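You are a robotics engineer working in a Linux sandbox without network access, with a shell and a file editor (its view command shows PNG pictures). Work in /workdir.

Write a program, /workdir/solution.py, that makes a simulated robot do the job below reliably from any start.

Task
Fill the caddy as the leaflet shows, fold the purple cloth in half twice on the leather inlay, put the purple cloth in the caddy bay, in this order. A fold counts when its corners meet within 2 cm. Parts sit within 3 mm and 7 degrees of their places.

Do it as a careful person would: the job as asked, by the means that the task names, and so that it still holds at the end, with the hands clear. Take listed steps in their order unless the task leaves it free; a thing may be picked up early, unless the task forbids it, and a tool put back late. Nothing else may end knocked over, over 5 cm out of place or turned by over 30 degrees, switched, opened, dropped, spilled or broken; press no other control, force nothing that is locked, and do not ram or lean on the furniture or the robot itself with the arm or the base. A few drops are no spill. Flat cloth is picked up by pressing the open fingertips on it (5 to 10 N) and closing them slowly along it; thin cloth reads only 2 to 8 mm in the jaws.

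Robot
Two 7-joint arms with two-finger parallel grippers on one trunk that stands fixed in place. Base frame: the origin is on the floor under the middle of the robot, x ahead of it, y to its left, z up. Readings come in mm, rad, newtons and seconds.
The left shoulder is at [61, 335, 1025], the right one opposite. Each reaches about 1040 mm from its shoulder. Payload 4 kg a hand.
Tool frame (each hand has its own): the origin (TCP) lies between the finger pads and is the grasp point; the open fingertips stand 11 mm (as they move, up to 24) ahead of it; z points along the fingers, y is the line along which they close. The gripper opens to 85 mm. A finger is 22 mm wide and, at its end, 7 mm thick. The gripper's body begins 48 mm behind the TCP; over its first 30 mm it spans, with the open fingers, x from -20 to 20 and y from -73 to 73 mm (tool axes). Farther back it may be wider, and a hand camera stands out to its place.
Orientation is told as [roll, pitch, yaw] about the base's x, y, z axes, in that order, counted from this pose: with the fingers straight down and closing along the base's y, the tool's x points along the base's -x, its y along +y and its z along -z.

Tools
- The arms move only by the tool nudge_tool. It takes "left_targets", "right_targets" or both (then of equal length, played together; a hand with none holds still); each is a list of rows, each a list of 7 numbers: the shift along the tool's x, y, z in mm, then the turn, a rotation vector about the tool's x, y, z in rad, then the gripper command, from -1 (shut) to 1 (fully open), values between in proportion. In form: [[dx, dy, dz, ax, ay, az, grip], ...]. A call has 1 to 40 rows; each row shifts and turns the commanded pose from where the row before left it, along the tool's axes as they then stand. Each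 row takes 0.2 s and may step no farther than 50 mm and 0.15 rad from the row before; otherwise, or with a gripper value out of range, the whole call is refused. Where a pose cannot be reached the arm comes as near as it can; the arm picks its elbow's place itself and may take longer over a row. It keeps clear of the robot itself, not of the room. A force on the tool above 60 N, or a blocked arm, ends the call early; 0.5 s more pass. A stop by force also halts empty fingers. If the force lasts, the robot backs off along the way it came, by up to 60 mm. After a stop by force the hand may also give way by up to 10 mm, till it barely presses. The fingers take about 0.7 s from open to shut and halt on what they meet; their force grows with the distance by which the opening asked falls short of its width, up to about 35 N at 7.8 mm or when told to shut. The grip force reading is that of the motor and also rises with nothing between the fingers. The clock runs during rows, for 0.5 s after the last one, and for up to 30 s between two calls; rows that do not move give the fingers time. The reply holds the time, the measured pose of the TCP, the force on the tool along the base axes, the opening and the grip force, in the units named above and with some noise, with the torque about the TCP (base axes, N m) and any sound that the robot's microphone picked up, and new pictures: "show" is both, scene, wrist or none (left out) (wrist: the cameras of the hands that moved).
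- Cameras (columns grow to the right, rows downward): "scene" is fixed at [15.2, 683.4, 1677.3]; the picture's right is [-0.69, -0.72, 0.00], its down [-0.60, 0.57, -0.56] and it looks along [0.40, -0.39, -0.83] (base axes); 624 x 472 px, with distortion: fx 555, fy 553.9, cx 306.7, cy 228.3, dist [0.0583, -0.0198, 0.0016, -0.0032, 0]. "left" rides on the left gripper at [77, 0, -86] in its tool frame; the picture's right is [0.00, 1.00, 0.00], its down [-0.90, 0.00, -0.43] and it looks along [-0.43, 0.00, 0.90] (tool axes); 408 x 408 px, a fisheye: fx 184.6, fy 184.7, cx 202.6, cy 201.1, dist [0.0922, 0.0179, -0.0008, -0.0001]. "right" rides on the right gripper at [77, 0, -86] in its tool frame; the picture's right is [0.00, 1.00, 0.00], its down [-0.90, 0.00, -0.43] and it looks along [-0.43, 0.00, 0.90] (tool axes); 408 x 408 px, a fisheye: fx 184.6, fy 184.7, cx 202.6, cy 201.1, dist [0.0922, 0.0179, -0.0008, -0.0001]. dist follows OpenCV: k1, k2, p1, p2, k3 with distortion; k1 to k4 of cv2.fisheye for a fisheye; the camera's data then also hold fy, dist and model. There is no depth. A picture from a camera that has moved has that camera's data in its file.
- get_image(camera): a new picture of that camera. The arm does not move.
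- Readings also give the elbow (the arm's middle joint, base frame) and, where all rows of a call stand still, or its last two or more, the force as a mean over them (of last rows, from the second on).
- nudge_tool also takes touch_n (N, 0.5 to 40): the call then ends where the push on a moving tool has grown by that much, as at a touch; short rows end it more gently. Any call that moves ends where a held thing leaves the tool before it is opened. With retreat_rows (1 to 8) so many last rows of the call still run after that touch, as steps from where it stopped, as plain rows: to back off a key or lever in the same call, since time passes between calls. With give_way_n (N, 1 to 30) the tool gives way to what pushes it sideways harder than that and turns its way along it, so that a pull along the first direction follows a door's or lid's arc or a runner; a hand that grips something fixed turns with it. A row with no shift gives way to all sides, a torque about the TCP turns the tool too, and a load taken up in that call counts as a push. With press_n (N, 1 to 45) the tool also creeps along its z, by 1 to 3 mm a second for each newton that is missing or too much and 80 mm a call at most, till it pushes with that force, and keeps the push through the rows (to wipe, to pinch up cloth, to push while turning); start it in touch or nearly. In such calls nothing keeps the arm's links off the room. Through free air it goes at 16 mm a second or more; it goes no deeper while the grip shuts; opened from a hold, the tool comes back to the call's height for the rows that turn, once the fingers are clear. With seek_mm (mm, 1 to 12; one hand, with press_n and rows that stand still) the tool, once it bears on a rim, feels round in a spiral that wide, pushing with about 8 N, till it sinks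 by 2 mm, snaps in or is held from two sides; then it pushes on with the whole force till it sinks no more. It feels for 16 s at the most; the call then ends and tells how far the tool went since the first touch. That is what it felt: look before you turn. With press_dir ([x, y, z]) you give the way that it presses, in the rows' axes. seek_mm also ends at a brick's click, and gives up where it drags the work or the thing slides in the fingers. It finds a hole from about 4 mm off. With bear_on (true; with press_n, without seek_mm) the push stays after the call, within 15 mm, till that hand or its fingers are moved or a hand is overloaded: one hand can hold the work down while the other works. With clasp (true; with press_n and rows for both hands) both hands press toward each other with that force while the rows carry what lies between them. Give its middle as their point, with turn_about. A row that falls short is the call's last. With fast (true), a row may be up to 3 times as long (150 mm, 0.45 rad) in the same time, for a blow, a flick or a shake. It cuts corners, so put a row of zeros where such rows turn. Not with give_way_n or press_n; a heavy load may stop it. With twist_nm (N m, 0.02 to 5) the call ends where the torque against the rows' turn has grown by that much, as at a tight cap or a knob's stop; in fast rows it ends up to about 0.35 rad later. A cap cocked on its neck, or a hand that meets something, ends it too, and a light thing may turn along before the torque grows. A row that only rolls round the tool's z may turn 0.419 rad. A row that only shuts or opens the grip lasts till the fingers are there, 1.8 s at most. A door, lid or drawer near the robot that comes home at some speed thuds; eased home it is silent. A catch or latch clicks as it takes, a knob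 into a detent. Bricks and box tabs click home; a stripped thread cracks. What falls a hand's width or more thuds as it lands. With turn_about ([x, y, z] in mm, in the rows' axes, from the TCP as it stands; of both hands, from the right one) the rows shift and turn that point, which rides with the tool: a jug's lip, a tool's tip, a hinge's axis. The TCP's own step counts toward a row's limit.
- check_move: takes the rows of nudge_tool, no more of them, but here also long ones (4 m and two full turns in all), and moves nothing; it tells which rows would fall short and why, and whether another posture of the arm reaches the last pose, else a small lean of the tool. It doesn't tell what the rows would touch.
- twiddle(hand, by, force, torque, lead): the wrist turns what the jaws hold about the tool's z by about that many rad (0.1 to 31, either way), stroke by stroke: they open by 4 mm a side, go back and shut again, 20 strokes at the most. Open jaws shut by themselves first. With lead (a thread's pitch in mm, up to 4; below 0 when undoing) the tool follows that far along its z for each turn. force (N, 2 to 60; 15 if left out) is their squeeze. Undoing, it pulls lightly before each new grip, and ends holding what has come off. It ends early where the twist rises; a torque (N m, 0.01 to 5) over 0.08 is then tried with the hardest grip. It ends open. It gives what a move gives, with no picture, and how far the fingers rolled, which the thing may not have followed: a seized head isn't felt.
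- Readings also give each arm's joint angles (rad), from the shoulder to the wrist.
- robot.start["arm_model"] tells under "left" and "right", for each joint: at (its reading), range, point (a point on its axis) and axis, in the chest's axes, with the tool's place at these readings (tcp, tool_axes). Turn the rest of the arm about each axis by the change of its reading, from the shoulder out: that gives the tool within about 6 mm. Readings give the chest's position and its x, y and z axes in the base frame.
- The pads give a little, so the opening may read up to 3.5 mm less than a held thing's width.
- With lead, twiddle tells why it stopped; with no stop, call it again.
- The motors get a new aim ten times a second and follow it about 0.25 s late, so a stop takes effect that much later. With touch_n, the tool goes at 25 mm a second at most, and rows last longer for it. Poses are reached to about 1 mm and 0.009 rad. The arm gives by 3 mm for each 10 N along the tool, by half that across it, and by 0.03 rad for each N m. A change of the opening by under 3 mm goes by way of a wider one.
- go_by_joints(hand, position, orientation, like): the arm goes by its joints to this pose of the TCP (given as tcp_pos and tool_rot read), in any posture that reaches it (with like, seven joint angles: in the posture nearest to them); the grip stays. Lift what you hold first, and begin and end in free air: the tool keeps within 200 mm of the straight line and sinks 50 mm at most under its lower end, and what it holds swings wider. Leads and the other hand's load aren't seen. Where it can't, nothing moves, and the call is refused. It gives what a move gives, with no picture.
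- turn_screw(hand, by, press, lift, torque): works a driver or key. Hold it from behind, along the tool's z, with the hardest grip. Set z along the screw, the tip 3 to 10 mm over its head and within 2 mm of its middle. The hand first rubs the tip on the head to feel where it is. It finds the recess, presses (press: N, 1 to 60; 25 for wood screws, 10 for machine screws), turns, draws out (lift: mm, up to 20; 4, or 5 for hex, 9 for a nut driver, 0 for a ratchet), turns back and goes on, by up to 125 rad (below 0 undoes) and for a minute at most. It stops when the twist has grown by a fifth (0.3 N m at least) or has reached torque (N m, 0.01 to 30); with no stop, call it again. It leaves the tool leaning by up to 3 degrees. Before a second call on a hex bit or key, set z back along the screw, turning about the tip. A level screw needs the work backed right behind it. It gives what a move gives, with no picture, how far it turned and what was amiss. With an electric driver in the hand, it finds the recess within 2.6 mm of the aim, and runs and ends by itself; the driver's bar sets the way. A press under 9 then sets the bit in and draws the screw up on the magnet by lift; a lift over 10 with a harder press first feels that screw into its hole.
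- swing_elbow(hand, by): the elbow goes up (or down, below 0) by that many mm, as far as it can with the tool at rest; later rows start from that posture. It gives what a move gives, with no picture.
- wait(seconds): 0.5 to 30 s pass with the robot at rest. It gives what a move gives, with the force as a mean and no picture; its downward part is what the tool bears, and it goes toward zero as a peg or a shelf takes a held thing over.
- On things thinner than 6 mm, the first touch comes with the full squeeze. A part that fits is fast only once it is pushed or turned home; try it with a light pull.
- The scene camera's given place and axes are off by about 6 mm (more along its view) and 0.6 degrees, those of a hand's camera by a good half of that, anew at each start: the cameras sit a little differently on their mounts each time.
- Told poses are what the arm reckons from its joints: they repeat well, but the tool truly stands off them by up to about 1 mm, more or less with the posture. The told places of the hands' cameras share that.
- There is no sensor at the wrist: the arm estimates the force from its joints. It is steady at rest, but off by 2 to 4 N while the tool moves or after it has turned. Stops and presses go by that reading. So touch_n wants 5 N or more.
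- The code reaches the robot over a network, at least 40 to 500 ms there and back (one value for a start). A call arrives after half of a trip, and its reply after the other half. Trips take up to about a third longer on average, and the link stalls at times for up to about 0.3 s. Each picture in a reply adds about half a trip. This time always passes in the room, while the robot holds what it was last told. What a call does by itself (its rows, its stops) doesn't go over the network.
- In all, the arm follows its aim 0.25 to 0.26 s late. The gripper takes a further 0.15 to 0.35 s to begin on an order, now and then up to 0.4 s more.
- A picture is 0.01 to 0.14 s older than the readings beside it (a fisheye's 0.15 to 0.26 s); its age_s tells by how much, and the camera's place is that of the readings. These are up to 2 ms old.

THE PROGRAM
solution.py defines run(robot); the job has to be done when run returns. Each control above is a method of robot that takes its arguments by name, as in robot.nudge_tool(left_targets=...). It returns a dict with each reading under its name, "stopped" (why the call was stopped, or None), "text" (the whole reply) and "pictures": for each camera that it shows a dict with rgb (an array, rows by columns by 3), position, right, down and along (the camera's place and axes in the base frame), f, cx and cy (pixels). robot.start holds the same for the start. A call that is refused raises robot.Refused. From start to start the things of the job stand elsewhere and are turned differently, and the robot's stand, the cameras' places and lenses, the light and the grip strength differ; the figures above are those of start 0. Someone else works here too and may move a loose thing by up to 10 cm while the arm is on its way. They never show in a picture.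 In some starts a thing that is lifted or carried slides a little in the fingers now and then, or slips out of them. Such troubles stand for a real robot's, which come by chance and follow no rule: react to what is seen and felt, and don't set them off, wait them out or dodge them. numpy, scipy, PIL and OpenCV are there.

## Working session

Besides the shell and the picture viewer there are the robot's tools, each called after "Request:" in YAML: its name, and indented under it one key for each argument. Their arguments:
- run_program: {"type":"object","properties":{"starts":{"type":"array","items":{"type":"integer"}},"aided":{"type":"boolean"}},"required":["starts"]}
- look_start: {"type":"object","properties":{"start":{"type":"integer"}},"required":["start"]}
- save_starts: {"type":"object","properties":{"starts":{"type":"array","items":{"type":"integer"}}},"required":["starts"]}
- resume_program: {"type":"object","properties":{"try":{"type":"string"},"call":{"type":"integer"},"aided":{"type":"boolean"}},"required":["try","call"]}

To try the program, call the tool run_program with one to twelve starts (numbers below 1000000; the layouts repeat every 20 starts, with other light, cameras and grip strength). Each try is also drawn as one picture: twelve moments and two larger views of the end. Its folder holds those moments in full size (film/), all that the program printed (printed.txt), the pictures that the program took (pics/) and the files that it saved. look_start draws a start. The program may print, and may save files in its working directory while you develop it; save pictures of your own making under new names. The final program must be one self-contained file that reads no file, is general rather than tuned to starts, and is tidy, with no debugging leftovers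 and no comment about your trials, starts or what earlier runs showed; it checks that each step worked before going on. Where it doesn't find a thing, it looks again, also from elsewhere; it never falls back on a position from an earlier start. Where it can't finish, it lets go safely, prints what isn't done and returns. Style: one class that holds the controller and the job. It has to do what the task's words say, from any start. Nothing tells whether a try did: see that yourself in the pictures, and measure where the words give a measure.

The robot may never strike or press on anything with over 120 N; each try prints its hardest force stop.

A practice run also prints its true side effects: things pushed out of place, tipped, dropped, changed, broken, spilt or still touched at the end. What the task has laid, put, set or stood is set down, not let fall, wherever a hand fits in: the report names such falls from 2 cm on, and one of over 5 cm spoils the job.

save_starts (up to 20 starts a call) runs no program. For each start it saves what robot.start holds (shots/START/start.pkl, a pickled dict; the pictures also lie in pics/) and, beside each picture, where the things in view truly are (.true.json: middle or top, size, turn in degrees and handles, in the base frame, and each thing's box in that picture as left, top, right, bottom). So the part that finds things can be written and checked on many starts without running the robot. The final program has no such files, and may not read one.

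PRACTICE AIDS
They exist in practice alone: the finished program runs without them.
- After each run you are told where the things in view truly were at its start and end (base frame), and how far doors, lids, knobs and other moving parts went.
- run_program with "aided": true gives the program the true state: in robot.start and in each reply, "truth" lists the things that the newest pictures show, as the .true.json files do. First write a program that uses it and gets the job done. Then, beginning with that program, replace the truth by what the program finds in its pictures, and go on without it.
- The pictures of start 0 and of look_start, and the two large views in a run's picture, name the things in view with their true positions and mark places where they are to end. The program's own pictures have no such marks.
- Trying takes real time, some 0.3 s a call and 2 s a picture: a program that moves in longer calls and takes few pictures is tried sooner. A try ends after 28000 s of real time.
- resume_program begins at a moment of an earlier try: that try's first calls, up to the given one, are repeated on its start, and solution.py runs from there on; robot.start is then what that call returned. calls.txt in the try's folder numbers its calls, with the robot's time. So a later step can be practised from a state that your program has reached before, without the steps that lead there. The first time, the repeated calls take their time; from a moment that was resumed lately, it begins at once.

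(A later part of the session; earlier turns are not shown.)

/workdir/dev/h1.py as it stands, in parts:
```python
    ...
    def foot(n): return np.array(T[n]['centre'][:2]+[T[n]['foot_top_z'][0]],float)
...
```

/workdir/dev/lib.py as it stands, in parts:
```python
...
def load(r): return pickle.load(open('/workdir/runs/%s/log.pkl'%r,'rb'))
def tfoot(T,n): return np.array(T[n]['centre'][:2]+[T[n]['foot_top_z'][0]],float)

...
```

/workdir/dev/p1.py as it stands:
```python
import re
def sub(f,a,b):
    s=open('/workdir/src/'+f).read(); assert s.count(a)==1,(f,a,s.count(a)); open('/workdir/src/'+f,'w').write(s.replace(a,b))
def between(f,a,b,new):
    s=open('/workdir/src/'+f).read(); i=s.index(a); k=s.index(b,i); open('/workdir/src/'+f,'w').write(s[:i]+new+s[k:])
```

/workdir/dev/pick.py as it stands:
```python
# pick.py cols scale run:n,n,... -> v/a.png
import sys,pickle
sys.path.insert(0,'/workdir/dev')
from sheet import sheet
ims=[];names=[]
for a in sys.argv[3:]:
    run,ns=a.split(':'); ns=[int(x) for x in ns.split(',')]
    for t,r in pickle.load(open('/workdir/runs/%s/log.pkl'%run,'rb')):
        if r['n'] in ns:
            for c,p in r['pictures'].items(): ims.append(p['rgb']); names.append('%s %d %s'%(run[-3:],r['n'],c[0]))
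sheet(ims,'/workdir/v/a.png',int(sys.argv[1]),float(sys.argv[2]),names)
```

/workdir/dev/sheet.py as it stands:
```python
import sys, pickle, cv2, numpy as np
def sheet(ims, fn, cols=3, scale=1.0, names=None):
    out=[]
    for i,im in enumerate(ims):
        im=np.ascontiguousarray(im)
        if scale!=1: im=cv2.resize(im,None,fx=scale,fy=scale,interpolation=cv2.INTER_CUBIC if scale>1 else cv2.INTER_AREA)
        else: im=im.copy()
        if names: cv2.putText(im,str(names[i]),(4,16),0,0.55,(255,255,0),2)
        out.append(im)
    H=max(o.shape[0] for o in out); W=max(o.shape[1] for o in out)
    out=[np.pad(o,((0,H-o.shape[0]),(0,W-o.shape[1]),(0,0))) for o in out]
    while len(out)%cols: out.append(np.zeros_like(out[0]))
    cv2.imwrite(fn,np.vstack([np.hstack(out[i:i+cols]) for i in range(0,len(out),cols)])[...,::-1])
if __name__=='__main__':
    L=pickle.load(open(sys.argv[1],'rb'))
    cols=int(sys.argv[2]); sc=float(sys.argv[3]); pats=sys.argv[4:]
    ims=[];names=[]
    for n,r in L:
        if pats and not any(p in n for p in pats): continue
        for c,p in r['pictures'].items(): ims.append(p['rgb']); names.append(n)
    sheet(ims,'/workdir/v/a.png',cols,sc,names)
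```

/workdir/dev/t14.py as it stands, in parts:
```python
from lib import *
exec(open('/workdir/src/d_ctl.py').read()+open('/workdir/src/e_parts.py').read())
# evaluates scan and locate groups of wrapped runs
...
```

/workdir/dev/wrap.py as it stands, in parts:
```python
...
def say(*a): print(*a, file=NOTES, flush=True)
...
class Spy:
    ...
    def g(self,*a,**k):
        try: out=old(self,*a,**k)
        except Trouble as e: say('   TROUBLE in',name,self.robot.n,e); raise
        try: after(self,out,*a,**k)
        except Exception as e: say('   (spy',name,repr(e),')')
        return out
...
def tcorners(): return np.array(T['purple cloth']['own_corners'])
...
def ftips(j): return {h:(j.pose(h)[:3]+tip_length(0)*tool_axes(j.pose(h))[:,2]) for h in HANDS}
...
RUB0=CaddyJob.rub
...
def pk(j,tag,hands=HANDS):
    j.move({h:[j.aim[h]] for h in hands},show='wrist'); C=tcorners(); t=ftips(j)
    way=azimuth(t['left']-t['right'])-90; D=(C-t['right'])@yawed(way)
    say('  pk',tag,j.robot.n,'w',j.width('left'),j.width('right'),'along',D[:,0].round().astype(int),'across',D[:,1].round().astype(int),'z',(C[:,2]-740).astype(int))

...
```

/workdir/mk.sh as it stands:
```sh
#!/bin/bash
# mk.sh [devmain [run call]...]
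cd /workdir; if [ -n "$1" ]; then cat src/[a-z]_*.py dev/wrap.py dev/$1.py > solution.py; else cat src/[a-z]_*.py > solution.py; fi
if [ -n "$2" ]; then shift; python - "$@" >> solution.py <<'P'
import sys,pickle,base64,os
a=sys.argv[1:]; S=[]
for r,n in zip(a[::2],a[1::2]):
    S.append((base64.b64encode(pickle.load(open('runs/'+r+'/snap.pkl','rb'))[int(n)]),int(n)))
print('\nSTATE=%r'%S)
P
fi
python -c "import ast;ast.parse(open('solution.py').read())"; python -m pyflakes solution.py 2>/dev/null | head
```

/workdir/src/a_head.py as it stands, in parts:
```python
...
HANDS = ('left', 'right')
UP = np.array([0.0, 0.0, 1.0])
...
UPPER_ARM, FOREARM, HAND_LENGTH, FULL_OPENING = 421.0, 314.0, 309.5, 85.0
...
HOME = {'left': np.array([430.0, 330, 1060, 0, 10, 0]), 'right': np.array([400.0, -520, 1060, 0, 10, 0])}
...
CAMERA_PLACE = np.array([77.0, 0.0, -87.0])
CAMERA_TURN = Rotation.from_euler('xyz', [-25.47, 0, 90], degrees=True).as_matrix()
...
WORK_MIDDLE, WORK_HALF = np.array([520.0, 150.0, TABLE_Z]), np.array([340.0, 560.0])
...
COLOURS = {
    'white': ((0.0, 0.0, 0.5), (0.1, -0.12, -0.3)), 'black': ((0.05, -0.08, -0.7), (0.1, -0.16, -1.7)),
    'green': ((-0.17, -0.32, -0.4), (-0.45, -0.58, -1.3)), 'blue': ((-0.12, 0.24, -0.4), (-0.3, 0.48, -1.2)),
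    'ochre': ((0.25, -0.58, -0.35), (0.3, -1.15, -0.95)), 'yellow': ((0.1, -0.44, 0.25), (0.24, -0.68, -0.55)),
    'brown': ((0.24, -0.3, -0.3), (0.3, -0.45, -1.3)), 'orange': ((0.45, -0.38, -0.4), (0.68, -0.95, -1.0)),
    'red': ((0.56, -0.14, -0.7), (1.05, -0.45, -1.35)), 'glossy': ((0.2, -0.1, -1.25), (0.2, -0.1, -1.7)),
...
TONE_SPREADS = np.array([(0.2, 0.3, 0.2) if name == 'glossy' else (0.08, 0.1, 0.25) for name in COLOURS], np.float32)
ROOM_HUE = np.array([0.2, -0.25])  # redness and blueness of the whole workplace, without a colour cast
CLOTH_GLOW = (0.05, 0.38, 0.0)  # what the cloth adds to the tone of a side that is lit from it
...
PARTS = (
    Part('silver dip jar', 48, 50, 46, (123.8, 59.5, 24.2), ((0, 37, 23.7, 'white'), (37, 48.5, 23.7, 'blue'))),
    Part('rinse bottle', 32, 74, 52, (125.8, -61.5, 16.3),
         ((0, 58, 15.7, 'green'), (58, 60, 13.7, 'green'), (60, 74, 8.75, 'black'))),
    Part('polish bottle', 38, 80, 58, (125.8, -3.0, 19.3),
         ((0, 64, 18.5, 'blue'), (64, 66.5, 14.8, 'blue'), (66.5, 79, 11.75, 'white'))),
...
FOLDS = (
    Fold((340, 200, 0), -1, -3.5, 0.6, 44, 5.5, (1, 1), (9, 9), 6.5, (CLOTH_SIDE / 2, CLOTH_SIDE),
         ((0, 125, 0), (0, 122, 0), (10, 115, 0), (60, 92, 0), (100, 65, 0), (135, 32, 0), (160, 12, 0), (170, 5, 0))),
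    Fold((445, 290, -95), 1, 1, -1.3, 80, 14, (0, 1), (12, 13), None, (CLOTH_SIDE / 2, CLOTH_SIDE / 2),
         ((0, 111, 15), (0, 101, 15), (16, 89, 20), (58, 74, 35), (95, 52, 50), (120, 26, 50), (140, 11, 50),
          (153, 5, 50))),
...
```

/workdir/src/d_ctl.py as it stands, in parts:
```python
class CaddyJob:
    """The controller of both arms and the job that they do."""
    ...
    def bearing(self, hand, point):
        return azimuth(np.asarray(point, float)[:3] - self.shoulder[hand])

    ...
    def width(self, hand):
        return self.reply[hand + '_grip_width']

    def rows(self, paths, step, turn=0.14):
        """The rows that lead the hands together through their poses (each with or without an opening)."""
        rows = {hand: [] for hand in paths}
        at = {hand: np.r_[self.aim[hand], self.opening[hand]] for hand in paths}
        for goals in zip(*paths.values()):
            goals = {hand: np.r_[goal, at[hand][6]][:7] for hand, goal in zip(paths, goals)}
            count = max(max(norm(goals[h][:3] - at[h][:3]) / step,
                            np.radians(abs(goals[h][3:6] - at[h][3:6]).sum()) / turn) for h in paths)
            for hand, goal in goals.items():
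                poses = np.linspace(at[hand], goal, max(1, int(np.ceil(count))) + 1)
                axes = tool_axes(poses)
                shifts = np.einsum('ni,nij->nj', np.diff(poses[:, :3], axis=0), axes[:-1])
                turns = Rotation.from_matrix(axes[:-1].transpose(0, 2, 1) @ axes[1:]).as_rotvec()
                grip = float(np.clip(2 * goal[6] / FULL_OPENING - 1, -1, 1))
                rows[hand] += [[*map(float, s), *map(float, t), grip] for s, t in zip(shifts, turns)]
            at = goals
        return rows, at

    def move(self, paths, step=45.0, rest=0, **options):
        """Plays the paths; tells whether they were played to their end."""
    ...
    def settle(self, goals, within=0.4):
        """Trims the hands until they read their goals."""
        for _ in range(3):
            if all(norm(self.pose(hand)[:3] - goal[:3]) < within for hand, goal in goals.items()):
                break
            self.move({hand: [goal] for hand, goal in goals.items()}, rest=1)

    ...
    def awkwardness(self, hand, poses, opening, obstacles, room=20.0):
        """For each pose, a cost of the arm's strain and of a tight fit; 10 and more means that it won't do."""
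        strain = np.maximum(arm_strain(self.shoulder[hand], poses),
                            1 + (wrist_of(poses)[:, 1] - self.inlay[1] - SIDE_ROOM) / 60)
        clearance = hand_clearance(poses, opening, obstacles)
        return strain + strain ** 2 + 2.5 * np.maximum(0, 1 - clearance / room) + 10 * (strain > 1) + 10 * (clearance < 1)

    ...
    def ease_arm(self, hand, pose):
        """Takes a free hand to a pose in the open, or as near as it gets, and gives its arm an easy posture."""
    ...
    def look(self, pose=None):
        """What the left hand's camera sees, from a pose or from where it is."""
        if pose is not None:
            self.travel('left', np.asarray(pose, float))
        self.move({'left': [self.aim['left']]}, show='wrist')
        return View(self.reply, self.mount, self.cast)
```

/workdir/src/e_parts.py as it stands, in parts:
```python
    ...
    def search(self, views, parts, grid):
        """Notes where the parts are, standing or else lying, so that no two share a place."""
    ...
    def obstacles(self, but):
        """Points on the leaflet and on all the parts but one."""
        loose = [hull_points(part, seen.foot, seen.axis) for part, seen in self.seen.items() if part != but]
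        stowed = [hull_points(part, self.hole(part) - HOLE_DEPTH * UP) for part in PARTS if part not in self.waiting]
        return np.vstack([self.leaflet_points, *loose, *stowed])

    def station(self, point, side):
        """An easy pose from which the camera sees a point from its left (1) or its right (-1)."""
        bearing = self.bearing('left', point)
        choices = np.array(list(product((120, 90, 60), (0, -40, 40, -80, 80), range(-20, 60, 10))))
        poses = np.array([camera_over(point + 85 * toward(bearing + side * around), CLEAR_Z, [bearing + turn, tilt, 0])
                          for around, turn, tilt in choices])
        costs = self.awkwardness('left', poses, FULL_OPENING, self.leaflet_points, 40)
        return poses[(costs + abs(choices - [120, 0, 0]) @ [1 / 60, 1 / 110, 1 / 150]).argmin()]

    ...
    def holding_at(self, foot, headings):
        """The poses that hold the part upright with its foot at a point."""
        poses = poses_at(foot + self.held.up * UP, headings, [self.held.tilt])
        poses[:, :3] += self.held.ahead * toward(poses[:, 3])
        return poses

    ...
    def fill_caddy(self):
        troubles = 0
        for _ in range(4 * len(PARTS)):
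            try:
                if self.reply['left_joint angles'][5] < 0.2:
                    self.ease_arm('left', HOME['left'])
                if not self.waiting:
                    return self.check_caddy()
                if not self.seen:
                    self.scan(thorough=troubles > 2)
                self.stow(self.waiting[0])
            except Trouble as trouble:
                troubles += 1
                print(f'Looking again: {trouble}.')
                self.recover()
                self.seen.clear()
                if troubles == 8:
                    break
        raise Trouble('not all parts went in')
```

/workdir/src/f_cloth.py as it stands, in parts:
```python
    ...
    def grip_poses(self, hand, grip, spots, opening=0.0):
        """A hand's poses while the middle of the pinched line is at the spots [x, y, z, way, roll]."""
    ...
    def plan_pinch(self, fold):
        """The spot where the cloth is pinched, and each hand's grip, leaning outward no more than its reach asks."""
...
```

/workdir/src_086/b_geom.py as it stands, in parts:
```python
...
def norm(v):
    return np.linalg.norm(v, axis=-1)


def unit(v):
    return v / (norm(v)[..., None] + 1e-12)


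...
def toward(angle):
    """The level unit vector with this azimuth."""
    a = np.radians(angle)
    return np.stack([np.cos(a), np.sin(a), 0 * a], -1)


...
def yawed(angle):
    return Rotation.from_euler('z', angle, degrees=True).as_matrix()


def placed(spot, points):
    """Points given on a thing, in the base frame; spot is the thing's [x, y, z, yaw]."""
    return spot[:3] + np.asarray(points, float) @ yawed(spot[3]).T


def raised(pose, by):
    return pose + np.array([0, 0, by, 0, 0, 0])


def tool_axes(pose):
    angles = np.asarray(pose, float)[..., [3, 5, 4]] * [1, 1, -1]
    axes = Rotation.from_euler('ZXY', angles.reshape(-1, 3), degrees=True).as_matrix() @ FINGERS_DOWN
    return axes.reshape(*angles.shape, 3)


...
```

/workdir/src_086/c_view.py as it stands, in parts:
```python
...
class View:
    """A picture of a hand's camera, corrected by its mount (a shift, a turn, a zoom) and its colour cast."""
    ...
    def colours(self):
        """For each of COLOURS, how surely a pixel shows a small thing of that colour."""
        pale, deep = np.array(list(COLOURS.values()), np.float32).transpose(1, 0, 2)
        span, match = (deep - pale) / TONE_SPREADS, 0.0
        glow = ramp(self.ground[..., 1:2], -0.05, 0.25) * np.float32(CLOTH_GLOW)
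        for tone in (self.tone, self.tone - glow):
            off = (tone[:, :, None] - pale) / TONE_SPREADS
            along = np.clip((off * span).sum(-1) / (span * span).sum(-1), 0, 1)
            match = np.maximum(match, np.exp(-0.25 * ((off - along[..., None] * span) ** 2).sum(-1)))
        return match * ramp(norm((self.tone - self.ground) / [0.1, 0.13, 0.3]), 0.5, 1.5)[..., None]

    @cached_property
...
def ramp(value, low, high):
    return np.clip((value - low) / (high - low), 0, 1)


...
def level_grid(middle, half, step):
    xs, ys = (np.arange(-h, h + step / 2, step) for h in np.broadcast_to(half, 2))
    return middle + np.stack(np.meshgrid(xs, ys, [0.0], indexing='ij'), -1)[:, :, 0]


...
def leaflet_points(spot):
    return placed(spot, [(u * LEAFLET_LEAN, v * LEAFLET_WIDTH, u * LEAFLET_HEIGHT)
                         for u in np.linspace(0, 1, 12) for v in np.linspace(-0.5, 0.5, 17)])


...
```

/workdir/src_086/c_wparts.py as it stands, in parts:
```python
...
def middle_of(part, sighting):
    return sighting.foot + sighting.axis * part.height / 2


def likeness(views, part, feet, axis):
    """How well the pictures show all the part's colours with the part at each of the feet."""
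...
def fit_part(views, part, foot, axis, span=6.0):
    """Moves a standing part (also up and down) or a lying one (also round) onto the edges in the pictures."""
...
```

View /workdir/v/a.png

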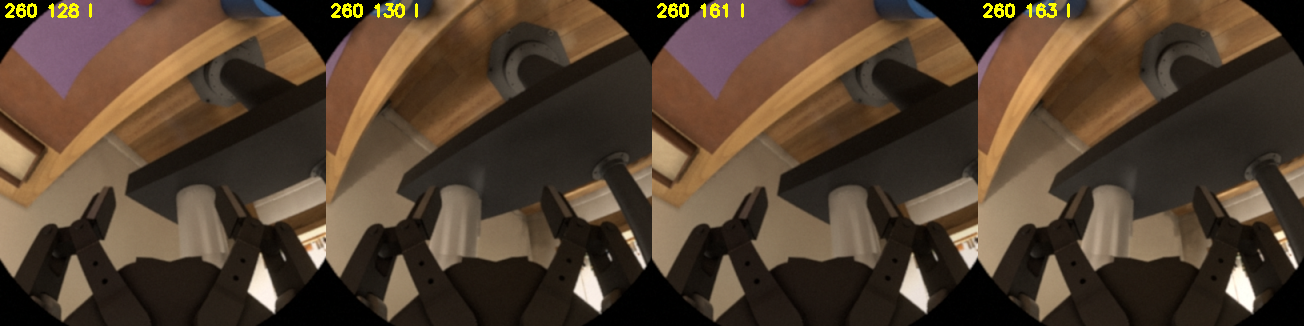

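```bash
cd /workdir; cat src/c_wparts.py
```

```text
# ---------------------------------------------------------------- the parts

def middle_of(part, sighting):
    return sighting.foot + sighting.axis * part.height / 2


def likeness(views, part, feet, axis):
    """How well the pictures show all the part's colours with the part at each of the feet."""
    body, top = part.bands[0], part.bands[-1]
    spots = [(height, *body[2:]) for height in np.linspace(5, body[1] - LABEL_DEPTH, 3)] + [(top[1], 0, top[3])]
    spots += [(low + (high - low) * share, radius, name)
              for low, high, radius, name in part.bands if name != body[3] for share in (0.4, 0.7)]
    heights, radii, names = map(np.array, zip(*spots))
    kinds, groups = [list(COLOURS).index(name) for name in names], np.unique(names)[:, None] == names
    total, weights = 0.15, 1.0
    for view in views:
        sight = view.place - feet - axis * part.height / 2
        outward = unit(sight - (sight @ axis)[:, None] * axis)
        normals = np.where(radii[:, None] > 0, outward[:, None], axis)
        points = feet[:, None] + heights[:, None] * axis + radii[:, None] * normals
        column, row = np.moveaxis(np.clip(np.rint(view.project(points)), 0, len(view.clear) - 1).astype(int), -1, 0)
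        weight = view.clear[row, column] * ramp((normals * unit(view.place - points)).sum(-1), 0.1, 0.4)
        weight *= np.minimum(400 / norm(sight), 1.5)[:, None] ** 2
        total, weights = total + groups @ (weight * view.colours[row, column, kinds]).T, weights + groups @ weight.T
    return np.prod(total / weights, axis=0) ** (1 / len(groups))


def first_hit(bands, eye, rays):
    """For rays from the eye, in the part's frame: the band that each meets (-1 for none) and how far off."""
    low, high, radius = (np.array([band[i] for band in bands])[:, None] for i in range(3))
    flat, inward = (rays[:, :2] ** 2).sum(1) + 1e-12, -rays[:, :2] @ eye[:2]
    square = inward ** 2 - flat * (eye[:2] @ eye[:2] - radius ** 2)
    root, ends = np.sqrt(np.maximum(square, 0)), (np.array([low, high]) - eye[2]) / (rays[:, 2] + 1e-12)
    near, far = np.maximum((inward - root) / flat, ends.min(0)), np.minimum((inward + root) / flat, ends.max(0))
    near = np.where((square > 0) & (near < far), near, np.inf)
    return np.where(np.isfinite(near.min(0)), near.argmin(0), -1), near.min(0)


def outline(part, foot, axis, place):
    """The points where a camera at the place sees the part's colour change, and the way across each edge."""
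    outward = unit(np.cross(axis, np.cross(place - foot, axis)))
    frame = np.array([outward, np.cross(axis, outward), axis])
    eye, points, tangents = frame @ (place - foot), [], []
    for low, high, radius, _ in part.bands:
        ring = toward(np.arange(0, 360, 115 / radius))
        points += [radius * ring + low * UP, radius * ring + high * UP]
        tangents += [np.cross(UP, ring)] * 2
        if eye[0] > radius:
            heights = np.arange(low + 1, high, 2 * norm(eye) / eye[0])[:, None]
            for side in (-1, 1):
                points.append(radius * toward(side * np.degrees(np.arccos(radius / eye[0]))) + heights * UP)
                tangents.append(np.ones_like(heights) * UP)
    points = np.vstack(points)
    across = unit(np.cross(points - eye, np.vstack(tangents)))
    names = np.array([band[3] for band in part.bands] + ['none'])
    one, other = (names[first_hit(part.bands, eye, unit(points + d * across - eye))[0]] for d in (-0.4, 0.4))
    keep = (one != other) & (first_hit(part.bands, eye, unit(points - eye))[1] > norm(points - eye) - 1)
    return foot + points[keep] @ frame, across[keep] @ frame


def fit_part(views, part, foot, axis, span=6.0):
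    """Moves a standing part (also up and down) or a lying one (also round) onto the edges in the pictures."""
    lying, middle = axis[2] < 0.5, foot + axis * part.height / 2
    edges = []
    for view in views:
        points, across = outline(part, foot, axis, view.place)
        pixels = view.project(points)
        clear = sample(cv2.erode(view.clear, np.ones((7, 7))), pixels) > 0.99
        if clear.sum() > 12:
            edges.append((view, points[clear] - middle, unit(view.project(points + 0.1 * across) - pixels)[clear]))

    def contrast(shifts, turn=0.0):
        total = 0.0
        for view, points, across in edges:
            pixels = view.project(middle + shifts[..., None, :] + points @ yawed(turn).T)
            total += np.sqrt(norm(sample(view.rgb, pixels + across) - sample(view.rgb, pixels - across)) + 4).mean(-1)
        return total / len(edges)

    def moved(change):
        return (change * [1, 1, 0], change[2]) if lying else (change, 0.0)

    if not edges:
        return Sighting(foot, axis, 0.0, 0.0)
    shifts = level_grid(np.zeros(3), span, 1.5).reshape(-1, 3)
    first = shifts[((contrast(shifts) - 2) * np.sqrt(likeness(views, part, foot + shifts, axis))).argmax()]
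    best = minimize(lambda change: (0.002 if lying else 0.015) * change[2] ** 2 - contrast(*moved(change)), first, method='Nelder-Mead',
                    options=dict(initial_simplex=np.vstack([first, first + np.diag([0.8, 0.8, 2])]), xatol=0.05))
    shift, turn = moved(best.x)
    axis = yawed(turn) @ axis
    foot = middle + shift - axis * part.height / 2
    return Sighting(foot, axis, likeness(views, part, foot[None], axis)[0] * (-best.fun - 3) / 4, -best.fun)


def sightings(views, part, grid, allowed, lying=False, count=4):
    """The most likely places of a part on the allowed points of a grid, each fitted to the pictures."""
    axes = toward(np.arange(0, 360, 15.0)) if lying else [UP]
    feet = np.array([grid + lying * (UP * part.width / 2 - axis * part.height / 2) for axis in axes])
    radius = round((part.width / 2 + 16) / norm(grid[1, 0] - grid[0, 0]))
    ring = cv2.circle(np.zeros((2 * radius + 1,) * 2, np.uint8), (radius, radius), radius, 1)
    scores = np.zeros(feet.shape[:-1], np.float32)
    for score, starts, axis in zip(scores, feet, axes):
        score[allowed] = likeness(views, part, starts[allowed], axis)
        score -= 0.6 * cv2.dilate(score, ring)
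    found = []
    for _ in range(count):
        best = np.unravel_index(scores.argmax(), scores.shape)
        found.append(fit_part(views, part, feet[best], axes[best[0]], 12.0))
        scores[:, norm(grid - grid[best[1:]]) < 25] = -1
    return sorted(found, key=lambda sighting: -sighting.score)
```

```bash
cd /workdir; python - <<'P'
import pickle
for s,a,b in ((275,33,128),(267,130,200)):
  L=pickle.load(open('runs/087_start%d/log.pkl'%s,'rb'))
  print([(t[5:11],r['n'],[round(x) for x in r['left_tcp_pos']]) for t,r in L if a<r['n']<b and 'scan' not in t])
P
grep -n "" runs/087_start262/notes.txt | sed -n 3,9p | cut -c1-200; sed -n 20,32p runs/087_start262/calls.txt | tr '\n' ';'
```

```text
[('locate', 35, [451, 136, 870]), ('locate', 37, [362, 17, 871]), ('locate', 39, [436, 108, 870]), ('locate', 41, [339, -4, 870]), ('locate', 43, [470, 107, 870]), ('locate', 45, [380, -10, 870]), ('grasp/', 47, [510, -12, 856]), ('locate', 49, [469, 105, 870]), ('locate', 51, [377, -10, 870]), ('locate', 70, [450, 136, 870]), ('locate', 72, [362, 17, 870]), ('locate', 74, [469, 105, 870]), ('locate', 76, [378, -10, 870]), ('grasp/', 78, [506, -15, 856]), ('locate', 80, [468, 103, 870]), ('locate', 82, [374, -10, 870]), ('grasp/', 84, [507, -12, 855]), ('locate', 104, [451, 136, 870]), ('locate', 107, [362, 18, 870]), ('locate', 109, [470, 104, 870]), ('locate', 111, [377, -10, 870]), ('grasp/', 113, [507, -14, 856]), ('locate', 115, [467, 103, 870]), ('locate', 117, [375, -11, 870]), ('grasp/', 119, [508, -13, 856])]
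[('locate', 132, [270, 275, 869]), ('locate', 134, [184, 155, 871]), ('locate', 154, [270, 275, 870]), ('locate', 157, [184, 155, 870]), ('locate', 176, [270, 275, 871]), ('locate', 178, [184, 155, 871]), ('locate', 180, [288, 249, 870]), ('locate', 182, [196, 134, 870])]
3:   find_holes 24 [512.2 424.  767.5  -0. ]
4:survey 24 [519. 127. 740.   0.] [736. 205. 740.   6.] [514.4 420.5 767.5  -0. ] [ 2.3  3.   4.7 -3.9  2.   0.7 -0.6]
5:   STOP 28 68.9 nudge_tool  85.3
6:right_finger_force: 0.0
7:right_joint angles: [-1.119, 0.134, -0.6, 1.712, -0.014, 1.175, 0.529]
8:right_elbow: [77.1, -380.0, 1442.2]
9:left joints allow a turn about the tool's z of: [4.189, -1.92]
20 52.7 s swing_elbow;21 55.6 s nudge_tool;22 56.5 s nudge_tool;23 59.5 s nudge_tool;24 60.4 s nudge_tool;25 65.0 s nudge_tool;26 65.9 s nudge_tool;27 67.4 s swing_elbow;28 68.9 s nudge_tool;29 70.4 s nudge_tool;30 71.3 s nudge_tool;31 72.8 s nudge_tool;32 73.7 s nudge_tool;
```

```bash
cd /workdir; python dev/pick.py 4 0.9 087_start275:35,37,43,45; python - <<'P'
import pickle
for s in (262,270):
  L=pickle.load(open('runs/087_start%d/log.pkl'%s,'rb'))
  for t,r in L:
    if 14<r['n']<28: print(s,t[5:11],r['n'],[round(x) for x in r['left_tcp_pos']],r['left_joint angles'],r['left_elbow'])
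P
grep -A14 "STOP 28" runs/087_start262/notes.txt | cut -c1-250
```

```text
262 survey 16 [450, 430, 1058] [1.347, -0.475, 1.178, 2.0, 0.668, 0.963, -0.532] [28.1, 515.0, 1401.9]
262 survey 19 [582, 470, 869] [2.311, -0.951, 2.073, 1.445, 0.85, 1.25, 0.895] [300.1, 571.0, 1274.0]
262 survey 22 [548, 427, 870] [2.515, -0.583, 2.62, 1.796, 0.386, 0.688, -0.079] [254.8, 450.1, 1378.1]
262 survey 24 [583, 385, 870] [2.649, -0.752, 2.538, 1.491, 0.468, 1.049, -1.445] [319.1, 449.9, 1335.0]
262 scan/f 26 [379, 97, 920] [2.965, -0.572, 2.021, 1.899, 0.602, 1.052, -0.831] [282.1, 355.0, 1382.1]
270 survey 16 [450, 430, 1061] [1.347, -0.471, 1.173, 1.991, 0.665, 0.976, -0.534] [28.0, 513.1, 1401.8]
270 survey 19 [586, 463, 870] [2.33, -0.948, 2.086, 1.435, 0.838, 1.246, 0.894] [303.8, 564.9, 1275.1]
270 survey 22 [551, 421, 870] [2.517, -0.588, 2.601, 1.794, 0.41, 0.689, -0.117] [257.0, 451.0, 1377.0]
270 survey 24 [585, 379, 870] [2.648, -0.759, 2.512, 1.491, 0.489, 1.051, -1.468] [320.9, 451.2, 1333.1]
270 scan/f 26 [380, 99, 920] [2.944, -0.597, 1.983, 1.897, 0.625, 1.075, -0.845] [290.1, 362.0, 1375.9]
   STOP 28 68.9 nudge_tool  85.3
right_finger_force: 0.0
right_joint angles: [-1.119, 0.134, -0.6, 1.712, -0.014, 1.175, 0.529]
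right_elbow: [77.1, -380.0, 1442.2]
left joints allow a turn about the tool's z of: [4.189, -1.92]
 [381.1, 32.8, 920.5]
   TROUBLE in scan 28 the left hand did not get there: out of reach
   joints left 35 [-0.606, 0.058, -0.63, 1.784, 0.042, 1.138, -0.031]
scan 48 dus 1.28 e1 pol 1.13 e0 rou 0.94 e1 rin 0.90 e0 sil 0.90 e1 wax 0.83 e1 swa 0.70 e1
silver 60 t133 score 0.72 7.9 err [ -0.6   0.8 -96. ] pose [-13.8  -0.1] hold [ 0.  -0.1 45.7] w 47.6 q [-0.1  0.1  0.9 -0.6]
      in True 69 [-15.2   0.1] [514.2 420.7 767.5  -0. ]
rinse  79 t170 score 0.58 8.3 err [ -0.4   0.4 -96.4] pose [-33.7  10. ] hold [10.   0.  53.1] w 31.9 q [-0.1  0.2  1.1 -0.7]
      in True 87 [-26.7  10.1] [514.3 419.7 767.5  -0. ]
polish 97 t206 score 0.80 8.9 err [ -0.2   0.2 -92. ] pose [-23.6  20. ] hold [20.  -0.3 59.7] w 37.1 q [-0.   0.2  0.9 -0.4]
      in True 106 [-65.9  19.7] [514.4 420.4 767.5  -0. ]
```

View /workdir/v/a.png

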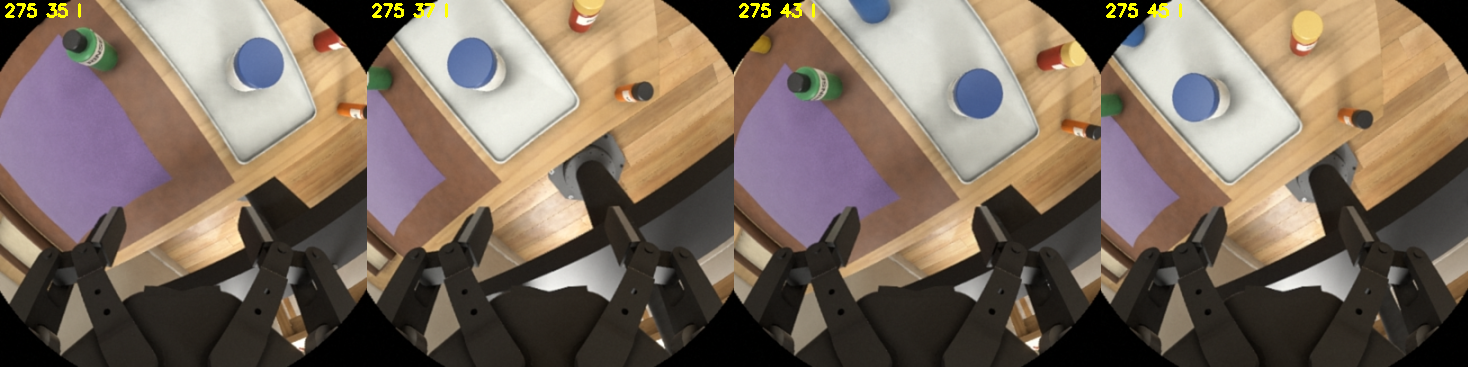

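```bash
cd /workdir; python - <<'P'
exec(open('/workdir/dev/p1.py').read())
sub('e_parts.py','''        costs = self.awkwardness('left', poses, FULL_OPENING, self.leaflet_points, 40)
        return poses[''','''        axes = tool_axes(poses)
        sight = (unit(point - poses[:, :3] - axes @ CAMERA_PLACE) * (axes @ CAMERA_TURN[:, 2])).sum(1)
        costs = self.awkwardness('left', poses, FULL_OPENING, self.leaflet_points, 40)
        costs += np.maximum(0, np.degrees(np.arccos(sight)) - 45) / 4
        return poses[''')
sub('e_parts.py',"product((120, 90, 60), (0, -40, 40, -80, 80)","product((120, 90, 60, 35), (0, -40, 40, -80, 80)")
sub('e_parts.py','''                if self.reply['left_joint angles'][5] < 0.2:
                    self.ease_arm('left', HOME['left'])
''','')
sub('d_ctl.py','''        if pose is not None:
            self.travel''','''        if pose is not None:
            joints = self.reply['left_joint angles']
            if not self.held and (abs(joints[0]) > 2.0 or joints[5] < 0.2):
                self.ease_arm('left', HOME['left'])
            self.travel''')
P
cat > dev/t35.py <<'P'
import json
exec(open('/workdir/dev/lib.py').read())
exec(''.join(open(f).read() for f in sorted(glob.glob('/workdir/src/[def]_*.py'))))
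for i in range(20):
    st=pickle.load(open('/workdir/shots/%d/start.pkl'%i,'rb')); T={}
    for f in glob.glob('/workdir/shots/%d/**/*.true.json'%i,recursive=True):
        d=json.load(open(f)); d=d if isinstance(d,list) else d.get('things',d)
        for t in d: T[t['name']]=t
    j=CaddyJob(SimpleNamespace(start=st)); t=T['leather inlay']; j.inlay=np.r_[t.get('top',t.get('centre'))[:2],740,0]
    l=T.get('silver care set leaflet')
    j.leaflet=np.r_[(np.r_[l['centre'][:2],740]-67*toward(l['yaw']+90)),l['yaw']+90] if l else np.r_[j.inlay[:3]+[250,0,0],0]
    j.leaflet_points=leaflet_points(j.leaflet); j.caddy=np.r_[j.inlay[:2]+[-5,290],767.5,0]
    out=[]
    for p in PARTS:
        if p.name not in T: continue
        m=np.array(T[p.name]['centre'],float); P=np.array([j.station(m,s) for s in (1,-1)]); A=tool_axes(P); cam=P[:,:3]+A@CAMERA_PLACE
        off=np.degrees(np.arccos((unit(m-cam)*(A@CAMERA_TURN[:,2])).sum(1))); c=j.awkwardness('left',P,85,j.leaflet_points,40)
        if off.max()>47 or c.max()>0.8 or norm(cam[0]-cam[1])<110: out.append('%s@%s off %s c %s base %.0f t %s'%(p.name[:3],m[:2].astype(int),off.astype(int),c.round(1),norm(cam[0]-cam[1]),P[:,4].astype(int)))
    print(i,out)
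P
python dev/t35.py
cat > dev/t36.py <<'P'
exec(open('/workdir/dev/lib.py').read())
import sys
for run in sorted(glob.glob('/workdir/runs/087_*')):
    run=run.split('/')[-1]; st=pickle.load(open('/workdir/runs/%s/state.pkl'%run,'rb')); L=[r for t,r in load(run) if 'locate' in t][:2]
    V=[View(r,st['mount'],st['cast']) for r in L]; p=PARTS[0]; f=tfoot(L[1]['T'],p.name)
    s=fit_part(V,p,f+[2,2,0],UP,10.0); print(run,'%.2f %.1f'%(s.score,s.contrast),s.foot-f,'like %.2f'%likeness(V,p,s.foot[None],UP)[0])
P
python dev/t36.py
```

```text
0 []
1 []
2 []
3 []
4 []
5 []
6 []
7 []
8 []
9 []
10 []
11 []
12 []
13 []
14 []
15 []
16 []
17 []
18 []
19 []
087_start260 0.34 6.2 [-0.07  0.1   1.2 ] like 0.43
087_start262 0.64 7.8 [-0.6   0.86  0.07] like 0.54
087_start263 0.68 9.1 [-1.37 -0.12 -1.04] like 0.45
087_start264 0.42 8.5 [-0.79 -0.08 -0.57] like 0.31
087_start265 0.44 8.4 [ 0.12 -1.07 -0.15] like 0.32
087_start267 0.55 7.6 [-0.09  0.61 -0.48] like 0.48
087_start268 0.73 9.2 [ 0.21  0.11 -0.28] like 0.48
087_start269 0.55 6.6 [-0.13  0.16  0.39] like 0.62
087_start270 0.89 10.4 [ 0.59 -0.07  0.76] like 0.48
087_start272 0.45 7.1 [0.85 0.73 0.43] like 0.43
087_start273 0.42 8.1 [ 0.3  -0.58 -0.18] like 0.33
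087_start275 0.20 10.1 [-0.4   0.09 -0.57] like 0.11
```

```bash
cd /workdir; python - <<'P'
exec(open('/workdir/dev/p1.py').read())
sub('c_view.py','''        return match * ramp(norm((self.tone - self.ground) / [0.1, 0.13, 0.3]), 0.5, 1.5)[..., None]
''','''        stands_out = ramp(norm((self.tone - self.ground) / [0.1, 0.13, 0.3]), 0.5, 1.5)[..., None]
        return match * np.maximum(stands_out, LEAST_STANDING_OUT)
''')
sub('a_head.py',"ROOM_HUE =","LEAST_STANDING_OUT = np.float32([0.25 * (name == 'white') for name in COLOURS])  # white blends with the tray\nROOM_HUE =")
P
python dev/t36.py
cat > dev/t37.py <<'P'
exec(open('/workdir/dev/lib.py').read())
exec(''.join(open(f).read() for f in sorted(glob.glob('/workdir/src/[def]_*.py'))))
for run in sorted(glob.glob('/workdir/runs/%s_*'%sys.argv[1])):
    run=run.split('/')[-1]; st=pickle.load(open('/workdir/runs/%s/state.pkl'%run,'rb')); L=load(run)
    k=[i for i,(t,r) in enumerate(L) if 'locate' in t][0]; L=[r for t,r in L[:k] if 'scan' in t][-6:]
    j=CaddyJob.__new__(CaddyJob); j.__dict__.update(st); j.seen={}
    V=[View(r,st['mount'],st['cast']) for r in L]; j.search(V,list(PARTS),level_grid(WORK_MIDDLE + 2 * UP, WORK_HALF, 4.0)); T=L[-1]['T']
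    print(run,' '.join('%s %.2f%s e%.0f'%(p.name[:3],s.score,'L'*int(s.axis[2]<.5),norm((middle_of(p,s)-T[p.name]['centre'])[:2])) for p,s in j.seen.items()))
P
time python dev/t37.py 087
```

```text
087_start260 0.34 6.2 [-0.07  0.1   1.2 ] like 0.43
087_start262 0.64 7.8 [-0.6   0.86  0.07] like 0.54
087_start263 0.68 9.1 [-1.37 -0.12 -1.04] like 0.45
087_start264 0.43 8.5 [-0.79 -0.08 -0.57] like 0.31
087_start265 0.49 8.4 [ 0.12 -1.07 -0.15] like 0.37
087_start267 0.55 7.6 [-0.09  0.61 -0.48] like 0.48
087_start268 0.73 9.2 [ 0.21  0.11 -0.28] like 0.48
087_start269 0.55 6.6 [-0.13  0.16  0.39] like 0.62
087_start270 0.93 10.4 [ 0.59 -0.07  0.76] like 0.50
087_start272 0.46 7.1 [0.85 0.73 0.43] like 0.45
087_start273 0.54 8.1 [ 0.3  -0.58 -0.18] like 0.43
087_start275 0.79 10.1 [-0.4   0.09 -0.57] like 0.45
087_start260 dus 0.68 e0 pol 0.65 e1 rou 0.63 e1 rin 0.59 e0 wax 0.53 e1 swa 0.43 e2 sil 0.43 e0
087_start262 dus 1.28 e1 pol 1.16 e0 rou 0.94 e1 rin 0.90 e0 sil 0.90 e1 wax 0.83 e1 swa 0.73 e1
087_start263 wax 1.41 e1 swa 0.91 e0 dus 0.86 e1 rou 0.86 e0 rin 0.84 e1 sil 0.61 e1 pol 0.57 e0
087_start264 wax 1.40 e0 dus 1.27 e0 rou 1.09 e0 swa 0.79 e0 pol 0.73 e0 rin 0.61 e1 sil 0.60 e0
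087_start265 wax 1.15 e1 pol 1.14 e1 dus 0.87 e1 swa 0.68 e2 rou 0.63 e4 rin 0.45 e1 sil 0.33 e0
087_start267 dus 0.96 e1 wax 0.92 e1 swa 0.91 e1 pol 0.90 e1 rin 0.87 e1 sil 0.60 e1 rou 0.60 e1
087_start268 wax 1.08 e0 swa 0.97 e1 dus 0.96 e1 sil 0.93 e0 rou 0.86 e1 pol 0.68 e0 rin 0.47 e1
087_start269 wax 0.99 e0 dus 0.95 e0 swa 0.81 e0 rou 0.65 e1 sil 0.55 e0 rin 0.51 e1 pol 0.44 e1
087_start270 dus 1.32 e1 rin 1.15 e1 rou 0.79 e1 pol 0.77 e0 swa 0.72 e1 sil 0.69 e1 wax 0.52 e1
087_start272 sil 0.70 e2 rou 0.66 e1 wax 0.47 e1 dus 0.46 e0 pol 0.45 e2 swa 0.35 e1 rin 0.27 e1
087_start273 swa 0.77 e1 rin 0.72 e0 dus 0.70 e0 pol 0.58 e0 rou 0.58 e0 wax 0.55 e1 sil 0.43 e1
087_start275 rou 1.03 e1 sil 0.98 e0 dus 0.96 e0 wax 0.92 e1 swa 0.82 e0 pol 0.63 e0 rin 0.59 e1
real	1m32.643s
user	1m37.538s
sys	0m0.999s
```

```bash
cd /workdir; python - <<'P'
exec(open('/workdir/dev/p1.py').read())
between('e_parts.py',"        feet = placed(self.inlay, level_grid","        away = norm(",'''        feet = placed(self.inlay, level_grid(np.zeros(3), 150, 60).reshape(-1, 3))
        feet = feet[norm((feet[:, None] - self.obstacles(part))[..., :2]).min(1) > 60]
        turns = np.arange(-120, 121, 20)
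        poses = np.vstack([self.holding_at(foot, self.bearing('left', foot) + turns) for foot in feet])
''')
import pickle,numpy as np
for s,a,b in ((270,183,200),(273,178,192),(272,184,198)):
  L=pickle.load(open('runs/087_start%d/log.pkl'%s,'rb'))
  for t,r in L:
    if a<r['n']<b: print(s,t[5:14],r['n'],r['left_tcp_pos'],r['right_tcp_pos'],np.round(r['left_tool_rot'],2),np.round(r['right_tool_rot'],2),r['left_contact_force'],r['right_contact_force'],np.array(r['T']['purple cloth']['own_corners']).astype(int)[:,:2].tolist())
P
grep -E "lay |STOP|flat" runs/087_start27[023]/notes.txt | cut -c1-200
```

```text
270 look_at_c 184 [442.2, 129.8, 1000.4] [398.8, -520.6, 1059.7] [ 0.   -0.   -3.14] [-0.    0.17  3.14] [0.5, -0.5, -1.6] [0.1, 1.2, -0.8] [[426, 217], [477, -27], [725, 22], [674, 266]]
270 look_at_c 186 [499.2, 120.2, 900.6] [398.9, -520.5, 1059.7] [ 0.    0.   -3.14] [-0.    0.17  3.14] [-1.3, -0.4, -0.7] [1.0, 1.4, -1.4] [[426, 217], [477, -27], [725, 22], [674, 266]]
270 fold_clot 193 [548.5, 233.4, 814.6] [597.7, -4.2, 815.3] [0.   0.17 1.78] [ 0.    0.18 -1.37] [0.3, -0.6, 0.2] [-0.1, -0.8, 0.6] [[426, 217], [477, -27], [725, 22], [674, 266]]
270 pk/_rub/p 198 [550.8, 231.2, 767.5] [601.0, -0.3, 766.0] [-0.01  0.18  1.77] [ 0.02  0.18 -1.36] [-2.4, -1.3, 9.8] [0.5, 1.4, 9.9] [[443, 237], [476, -11], [703, 24], [633, 264]]
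273 fold_clot 185 [566.4, 247.1, 814.5] [561.9, 5.4, 815.5] [-0.    0.18  1.55] [ 0.    0.18 -1.58] [-1.3, 1.5, 2.4] [2.4, 2.9, -0.5] [[444, 259], [439, 10], [692, 3], [696, 252]]
273 pk/_rub/p 191 [567.1, 243.8, 767.9] [564.4, 8.8, 766.1] [-0.    0.18  1.56] [ 0.01  0.18 -1.58] [-0.1, 0.3, 9.2] [1.9, 3.0, 8.6] [[473, 264], [461, 14], [676, 7], [666, 256]]
272 fold_clot 191 [437.6, 217.0, 814.7] [417.9, -24.1, 815.0] [0.   0.18 1.49] [ 0.    0.17 -1.65] [0.4, -0.3, -0.4] [0.6, -0.4, 2.9] [[315, 236], [295, -12], [546, -36], [566, 212]]
272 pk/_rub/p 197 [436.9, 215.0, 766.4] [418.0, -21.7, 766.6] [-0.    0.17  1.49] [ 0.    0.18 -1.65] [-1.6, 1.0, 9.3] [-1.1, -0.8, 8.3] [[331, 234], [314, -16], [529, -33], [542, 216]]
runs/087_start270/notes.txt:   STOP 28 72.5 nudge_tool 85.1
runs/087_start270/notes.txt:cloth 186 size [259 256] flat [575.5 119.5]
runs/087_start270/notes.txt:  lay 192 [340.  178.9  -8. ] lean [10, 10] half 117
runs/087_start270/notes.txt:cloth 207 size [248 260] flat [567.  125.8]
runs/087_start270/notes.txt:  lay 213 [340. 182.  -8.] lean [10, 10] half 114
runs/087_start270/notes.txt:cloth 229 size [243 261] flat [562.  130.8]
runs/087_start270/notes.txt:  lay 234 [340.  180.5  -8. ] lean [10, 10] half 116
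runs/087_start270/notes.txt:  lay 262 [445. 290. -95.] lean [10, 10] half 43
runs/087_start270/notes.txt:   STOP 267 601.0 nudge_tool stopped in row 8 (right hand): the held thing left the tool; the commanded pose is now the measured one [509.8, 158.8, 759.4]
runs/087_start272/notes.txt:cloth 184 size [257 254] flat [430.5 100. ]
runs/087_start272/notes.txt:  lay 190 [340. 180.  -8.] lean [10, 10] half 116
runs/087_start272/notes.txt:  lay 216 [445. 290. -95.] lean [10, 10] half 50
runs/087_start272/notes.txt:   STOP 222 455.5 nudge_tool stopped in row 10 (left hand): the held thing left the tool; the commanded pose is now the measured one [512.7, 156.0, 761.0]
runs/087_start273/notes.txt:cloth 178 size [258 255] flat [567.8 131. ]
runs/087_start273/notes.txt:  lay 184 [356.  173.3   0. ] lean [10, 10] half 117
runs/087_start273/notes.txt:  lay 212 [474.6 290.  -95. ] lean [10, 10] half 50
```

```bash
cd /workdir; python dev/pick.py 6 0.75 087_start270:198,220,240 087_start273:191 087_start272:197 087_start269:208
```

```text
(no output)
```

View /workdir/v/a.png

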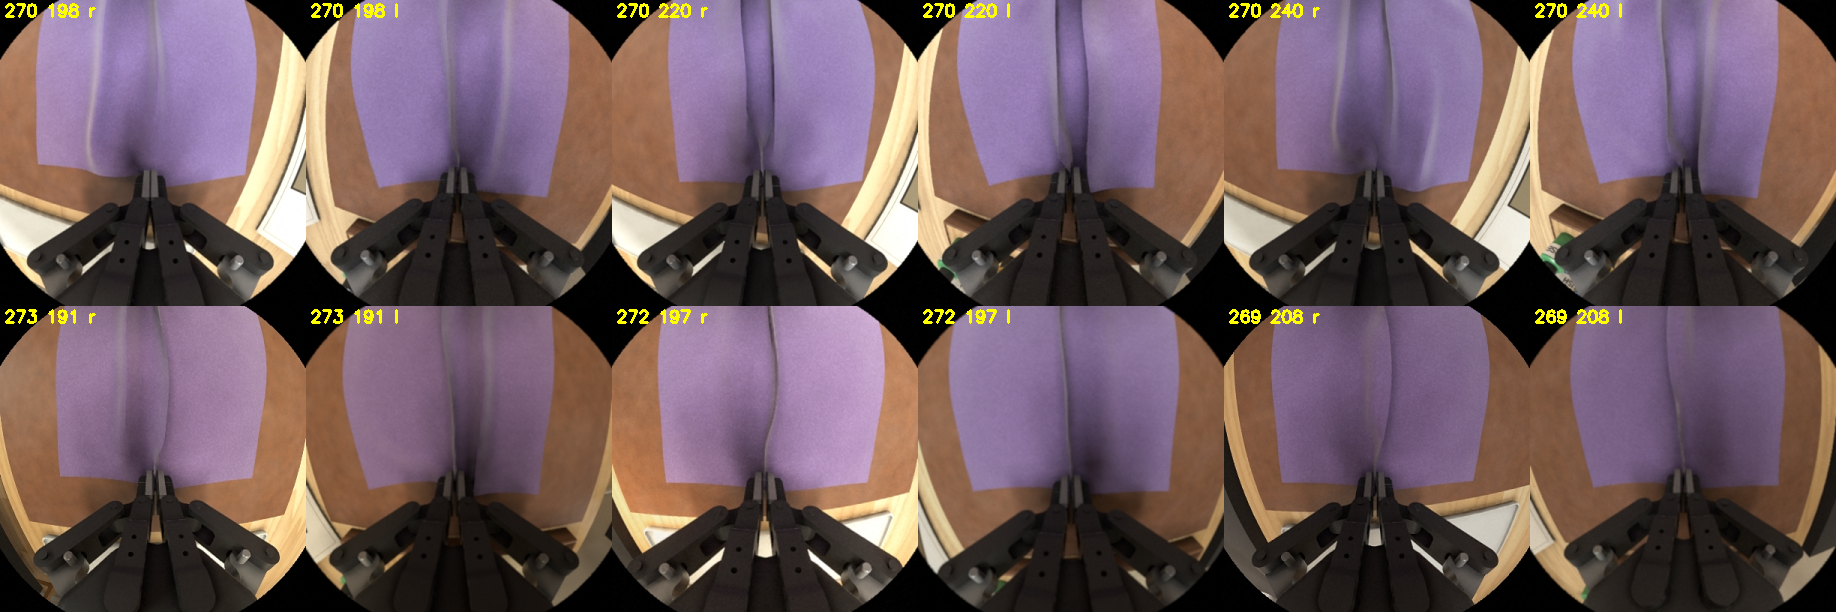

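```bash
cd /workdir; cat > dev/m29.py <<'P'
def variant():
    f='/workdir/dev/queue.txt'; L=open(f).read().strip().split('\n'); open(f,'w').write('\n'.join(L[1:])+'\n'); return L[0]
def main(j):
    v=variant(); W,ins,lean,force=eval(v); say('VARIANT',v)
    fold=FOLDS[0]._replace(opening=W,insets=(ins,ins))
    pick,grips=j.plan_pinch(fold); grips={h:g._replace(lean=lean) for h,g in grips.items()}
    goals={h:j.grip_poses(h,g,pick,W)[0] for h,g in grips.items()}
    j.move({h:[np.r_[raised(g,30),W]] for h,g in goals.items()},rest=3)
    j.move({h:[g] for h,g in goals.items()},step=15,rest=1); j.settle(goals); C0=tcorners()
    RUB0(j,dict.fromkeys(HANDS,0),force); pk(j,'pinched')
    print(v,'w',j.width('left'),j.width('right'),'moved',((tcorners()-C0)@yawed(pick[3]))[:,:2].round().astype(int).tolist(),'z',[round(ftips(j)[h][2]-740,1) for h in HANDS])
P
printf '80,9,10,9\n80,5,10,9\n80,15,10,9\n80,12,0,9\n80,9,10,5.5\n' > dev/queue.txt; ./mk.sh m29 087_start273 185
```

```text
(no output)
```

Request:
resume_program:
  try: "087_start273"
  call: 185
  aided: true

```text
start 273: the program ran to its end; ended at 361 s after 6 calls; force stops 0; side effects: care cloth is still touched; picture: runs/088_start273/film.png
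truly, at the start (base frame, mm): silver dip jar middle [680.0, -125.0, 769.0], turned -64.0 degrees; polish bottle middle [631.0, 55.0, 781.0], turned 125.0 degrees; rinse bottle middle [483.0, -107.0, 781.0], turned -26.0 degrees; rouge stick middle [540.0, 14.0, 770.0], turned -177.0 degrees; swab tube middle [478.0, -269.0, 772.0], turned -116.0 degrees; wax stick middle [524.0, -43.0, 770.0], turned -87.0 degrees; dusting brush middle [588.0, -163.0, 780.0], turned 57.0 degrees; purple cloth middle [572.0, 128.0, 740.0], its own corners [[444.0, 259.0, 741.0], [439.0, 10.0, 741.0], [692.0, 3.0, 741.0], [696.0, 252.0, 742.0]], 100% lying open; leather inlay top [570.0, 130.0, 740.0], turned -90.0 degrees; caddy bay top [509.0, 420.0, 745.0], turned -90.0 degrees; grey goods tray middle [565.0, -145.0, 745.0], turned -90.0 degrees; caddy middle [565.0, 420.0, 754.0], turned -90.0 degrees
truly, at the end (base frame, mm): silver dip jar middle [688.0, 480.0, 770.0], turned 1.0 degrees; polish bottle middle [692.0, 417.0, 785.0], turned 68.0 degrees; rinse bottle middle [691.0, 358.0, 782.0], turned -23.0 degrees; rouge stick middle [631.0, 486.0, 774.0], turned 127.0 degrees; swab tube middle [631.0, 438.0, 777.0], turned -141.0 degrees; wax stick middle [631.0, 394.0, 775.0], turned -57.0 degrees; dusting brush middle [630.0, 351.0, 781.0], turned 26.0 degrees; purple cloth middle [572.0, 133.0, 744.0], its own corners [[498.0, 273.0, 741.0], [473.0, 25.0, 741.0], [657.0, 4.0, 741.0], [658.0, 253.0, 742.0]], 72% lying open; leather inlay top [570.0, 130.0, 740.0], turned -90.0 degrees; grey goods tray middle [565.0, -145.0, 745.0], turned -90.0 degrees; caddy middle [565.0, 420.0, 754.0], turned -90.0 degrees; silver care set leaflet middle [897.0, 182.0, 873.0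], turned -75.0 degrees
80,9,10,9 w 2.3 2.3 moved [[54, 15], [34, 16], [-35, 0], [-38, 0]] z [np.float64(3.2), np.float64(2.7)]
```

```bash
cat /workdir/dev/queue.txt
```

```text
80,5,10,9
80,15,10,9
80,12,0,9
80,9,10,5.5
```

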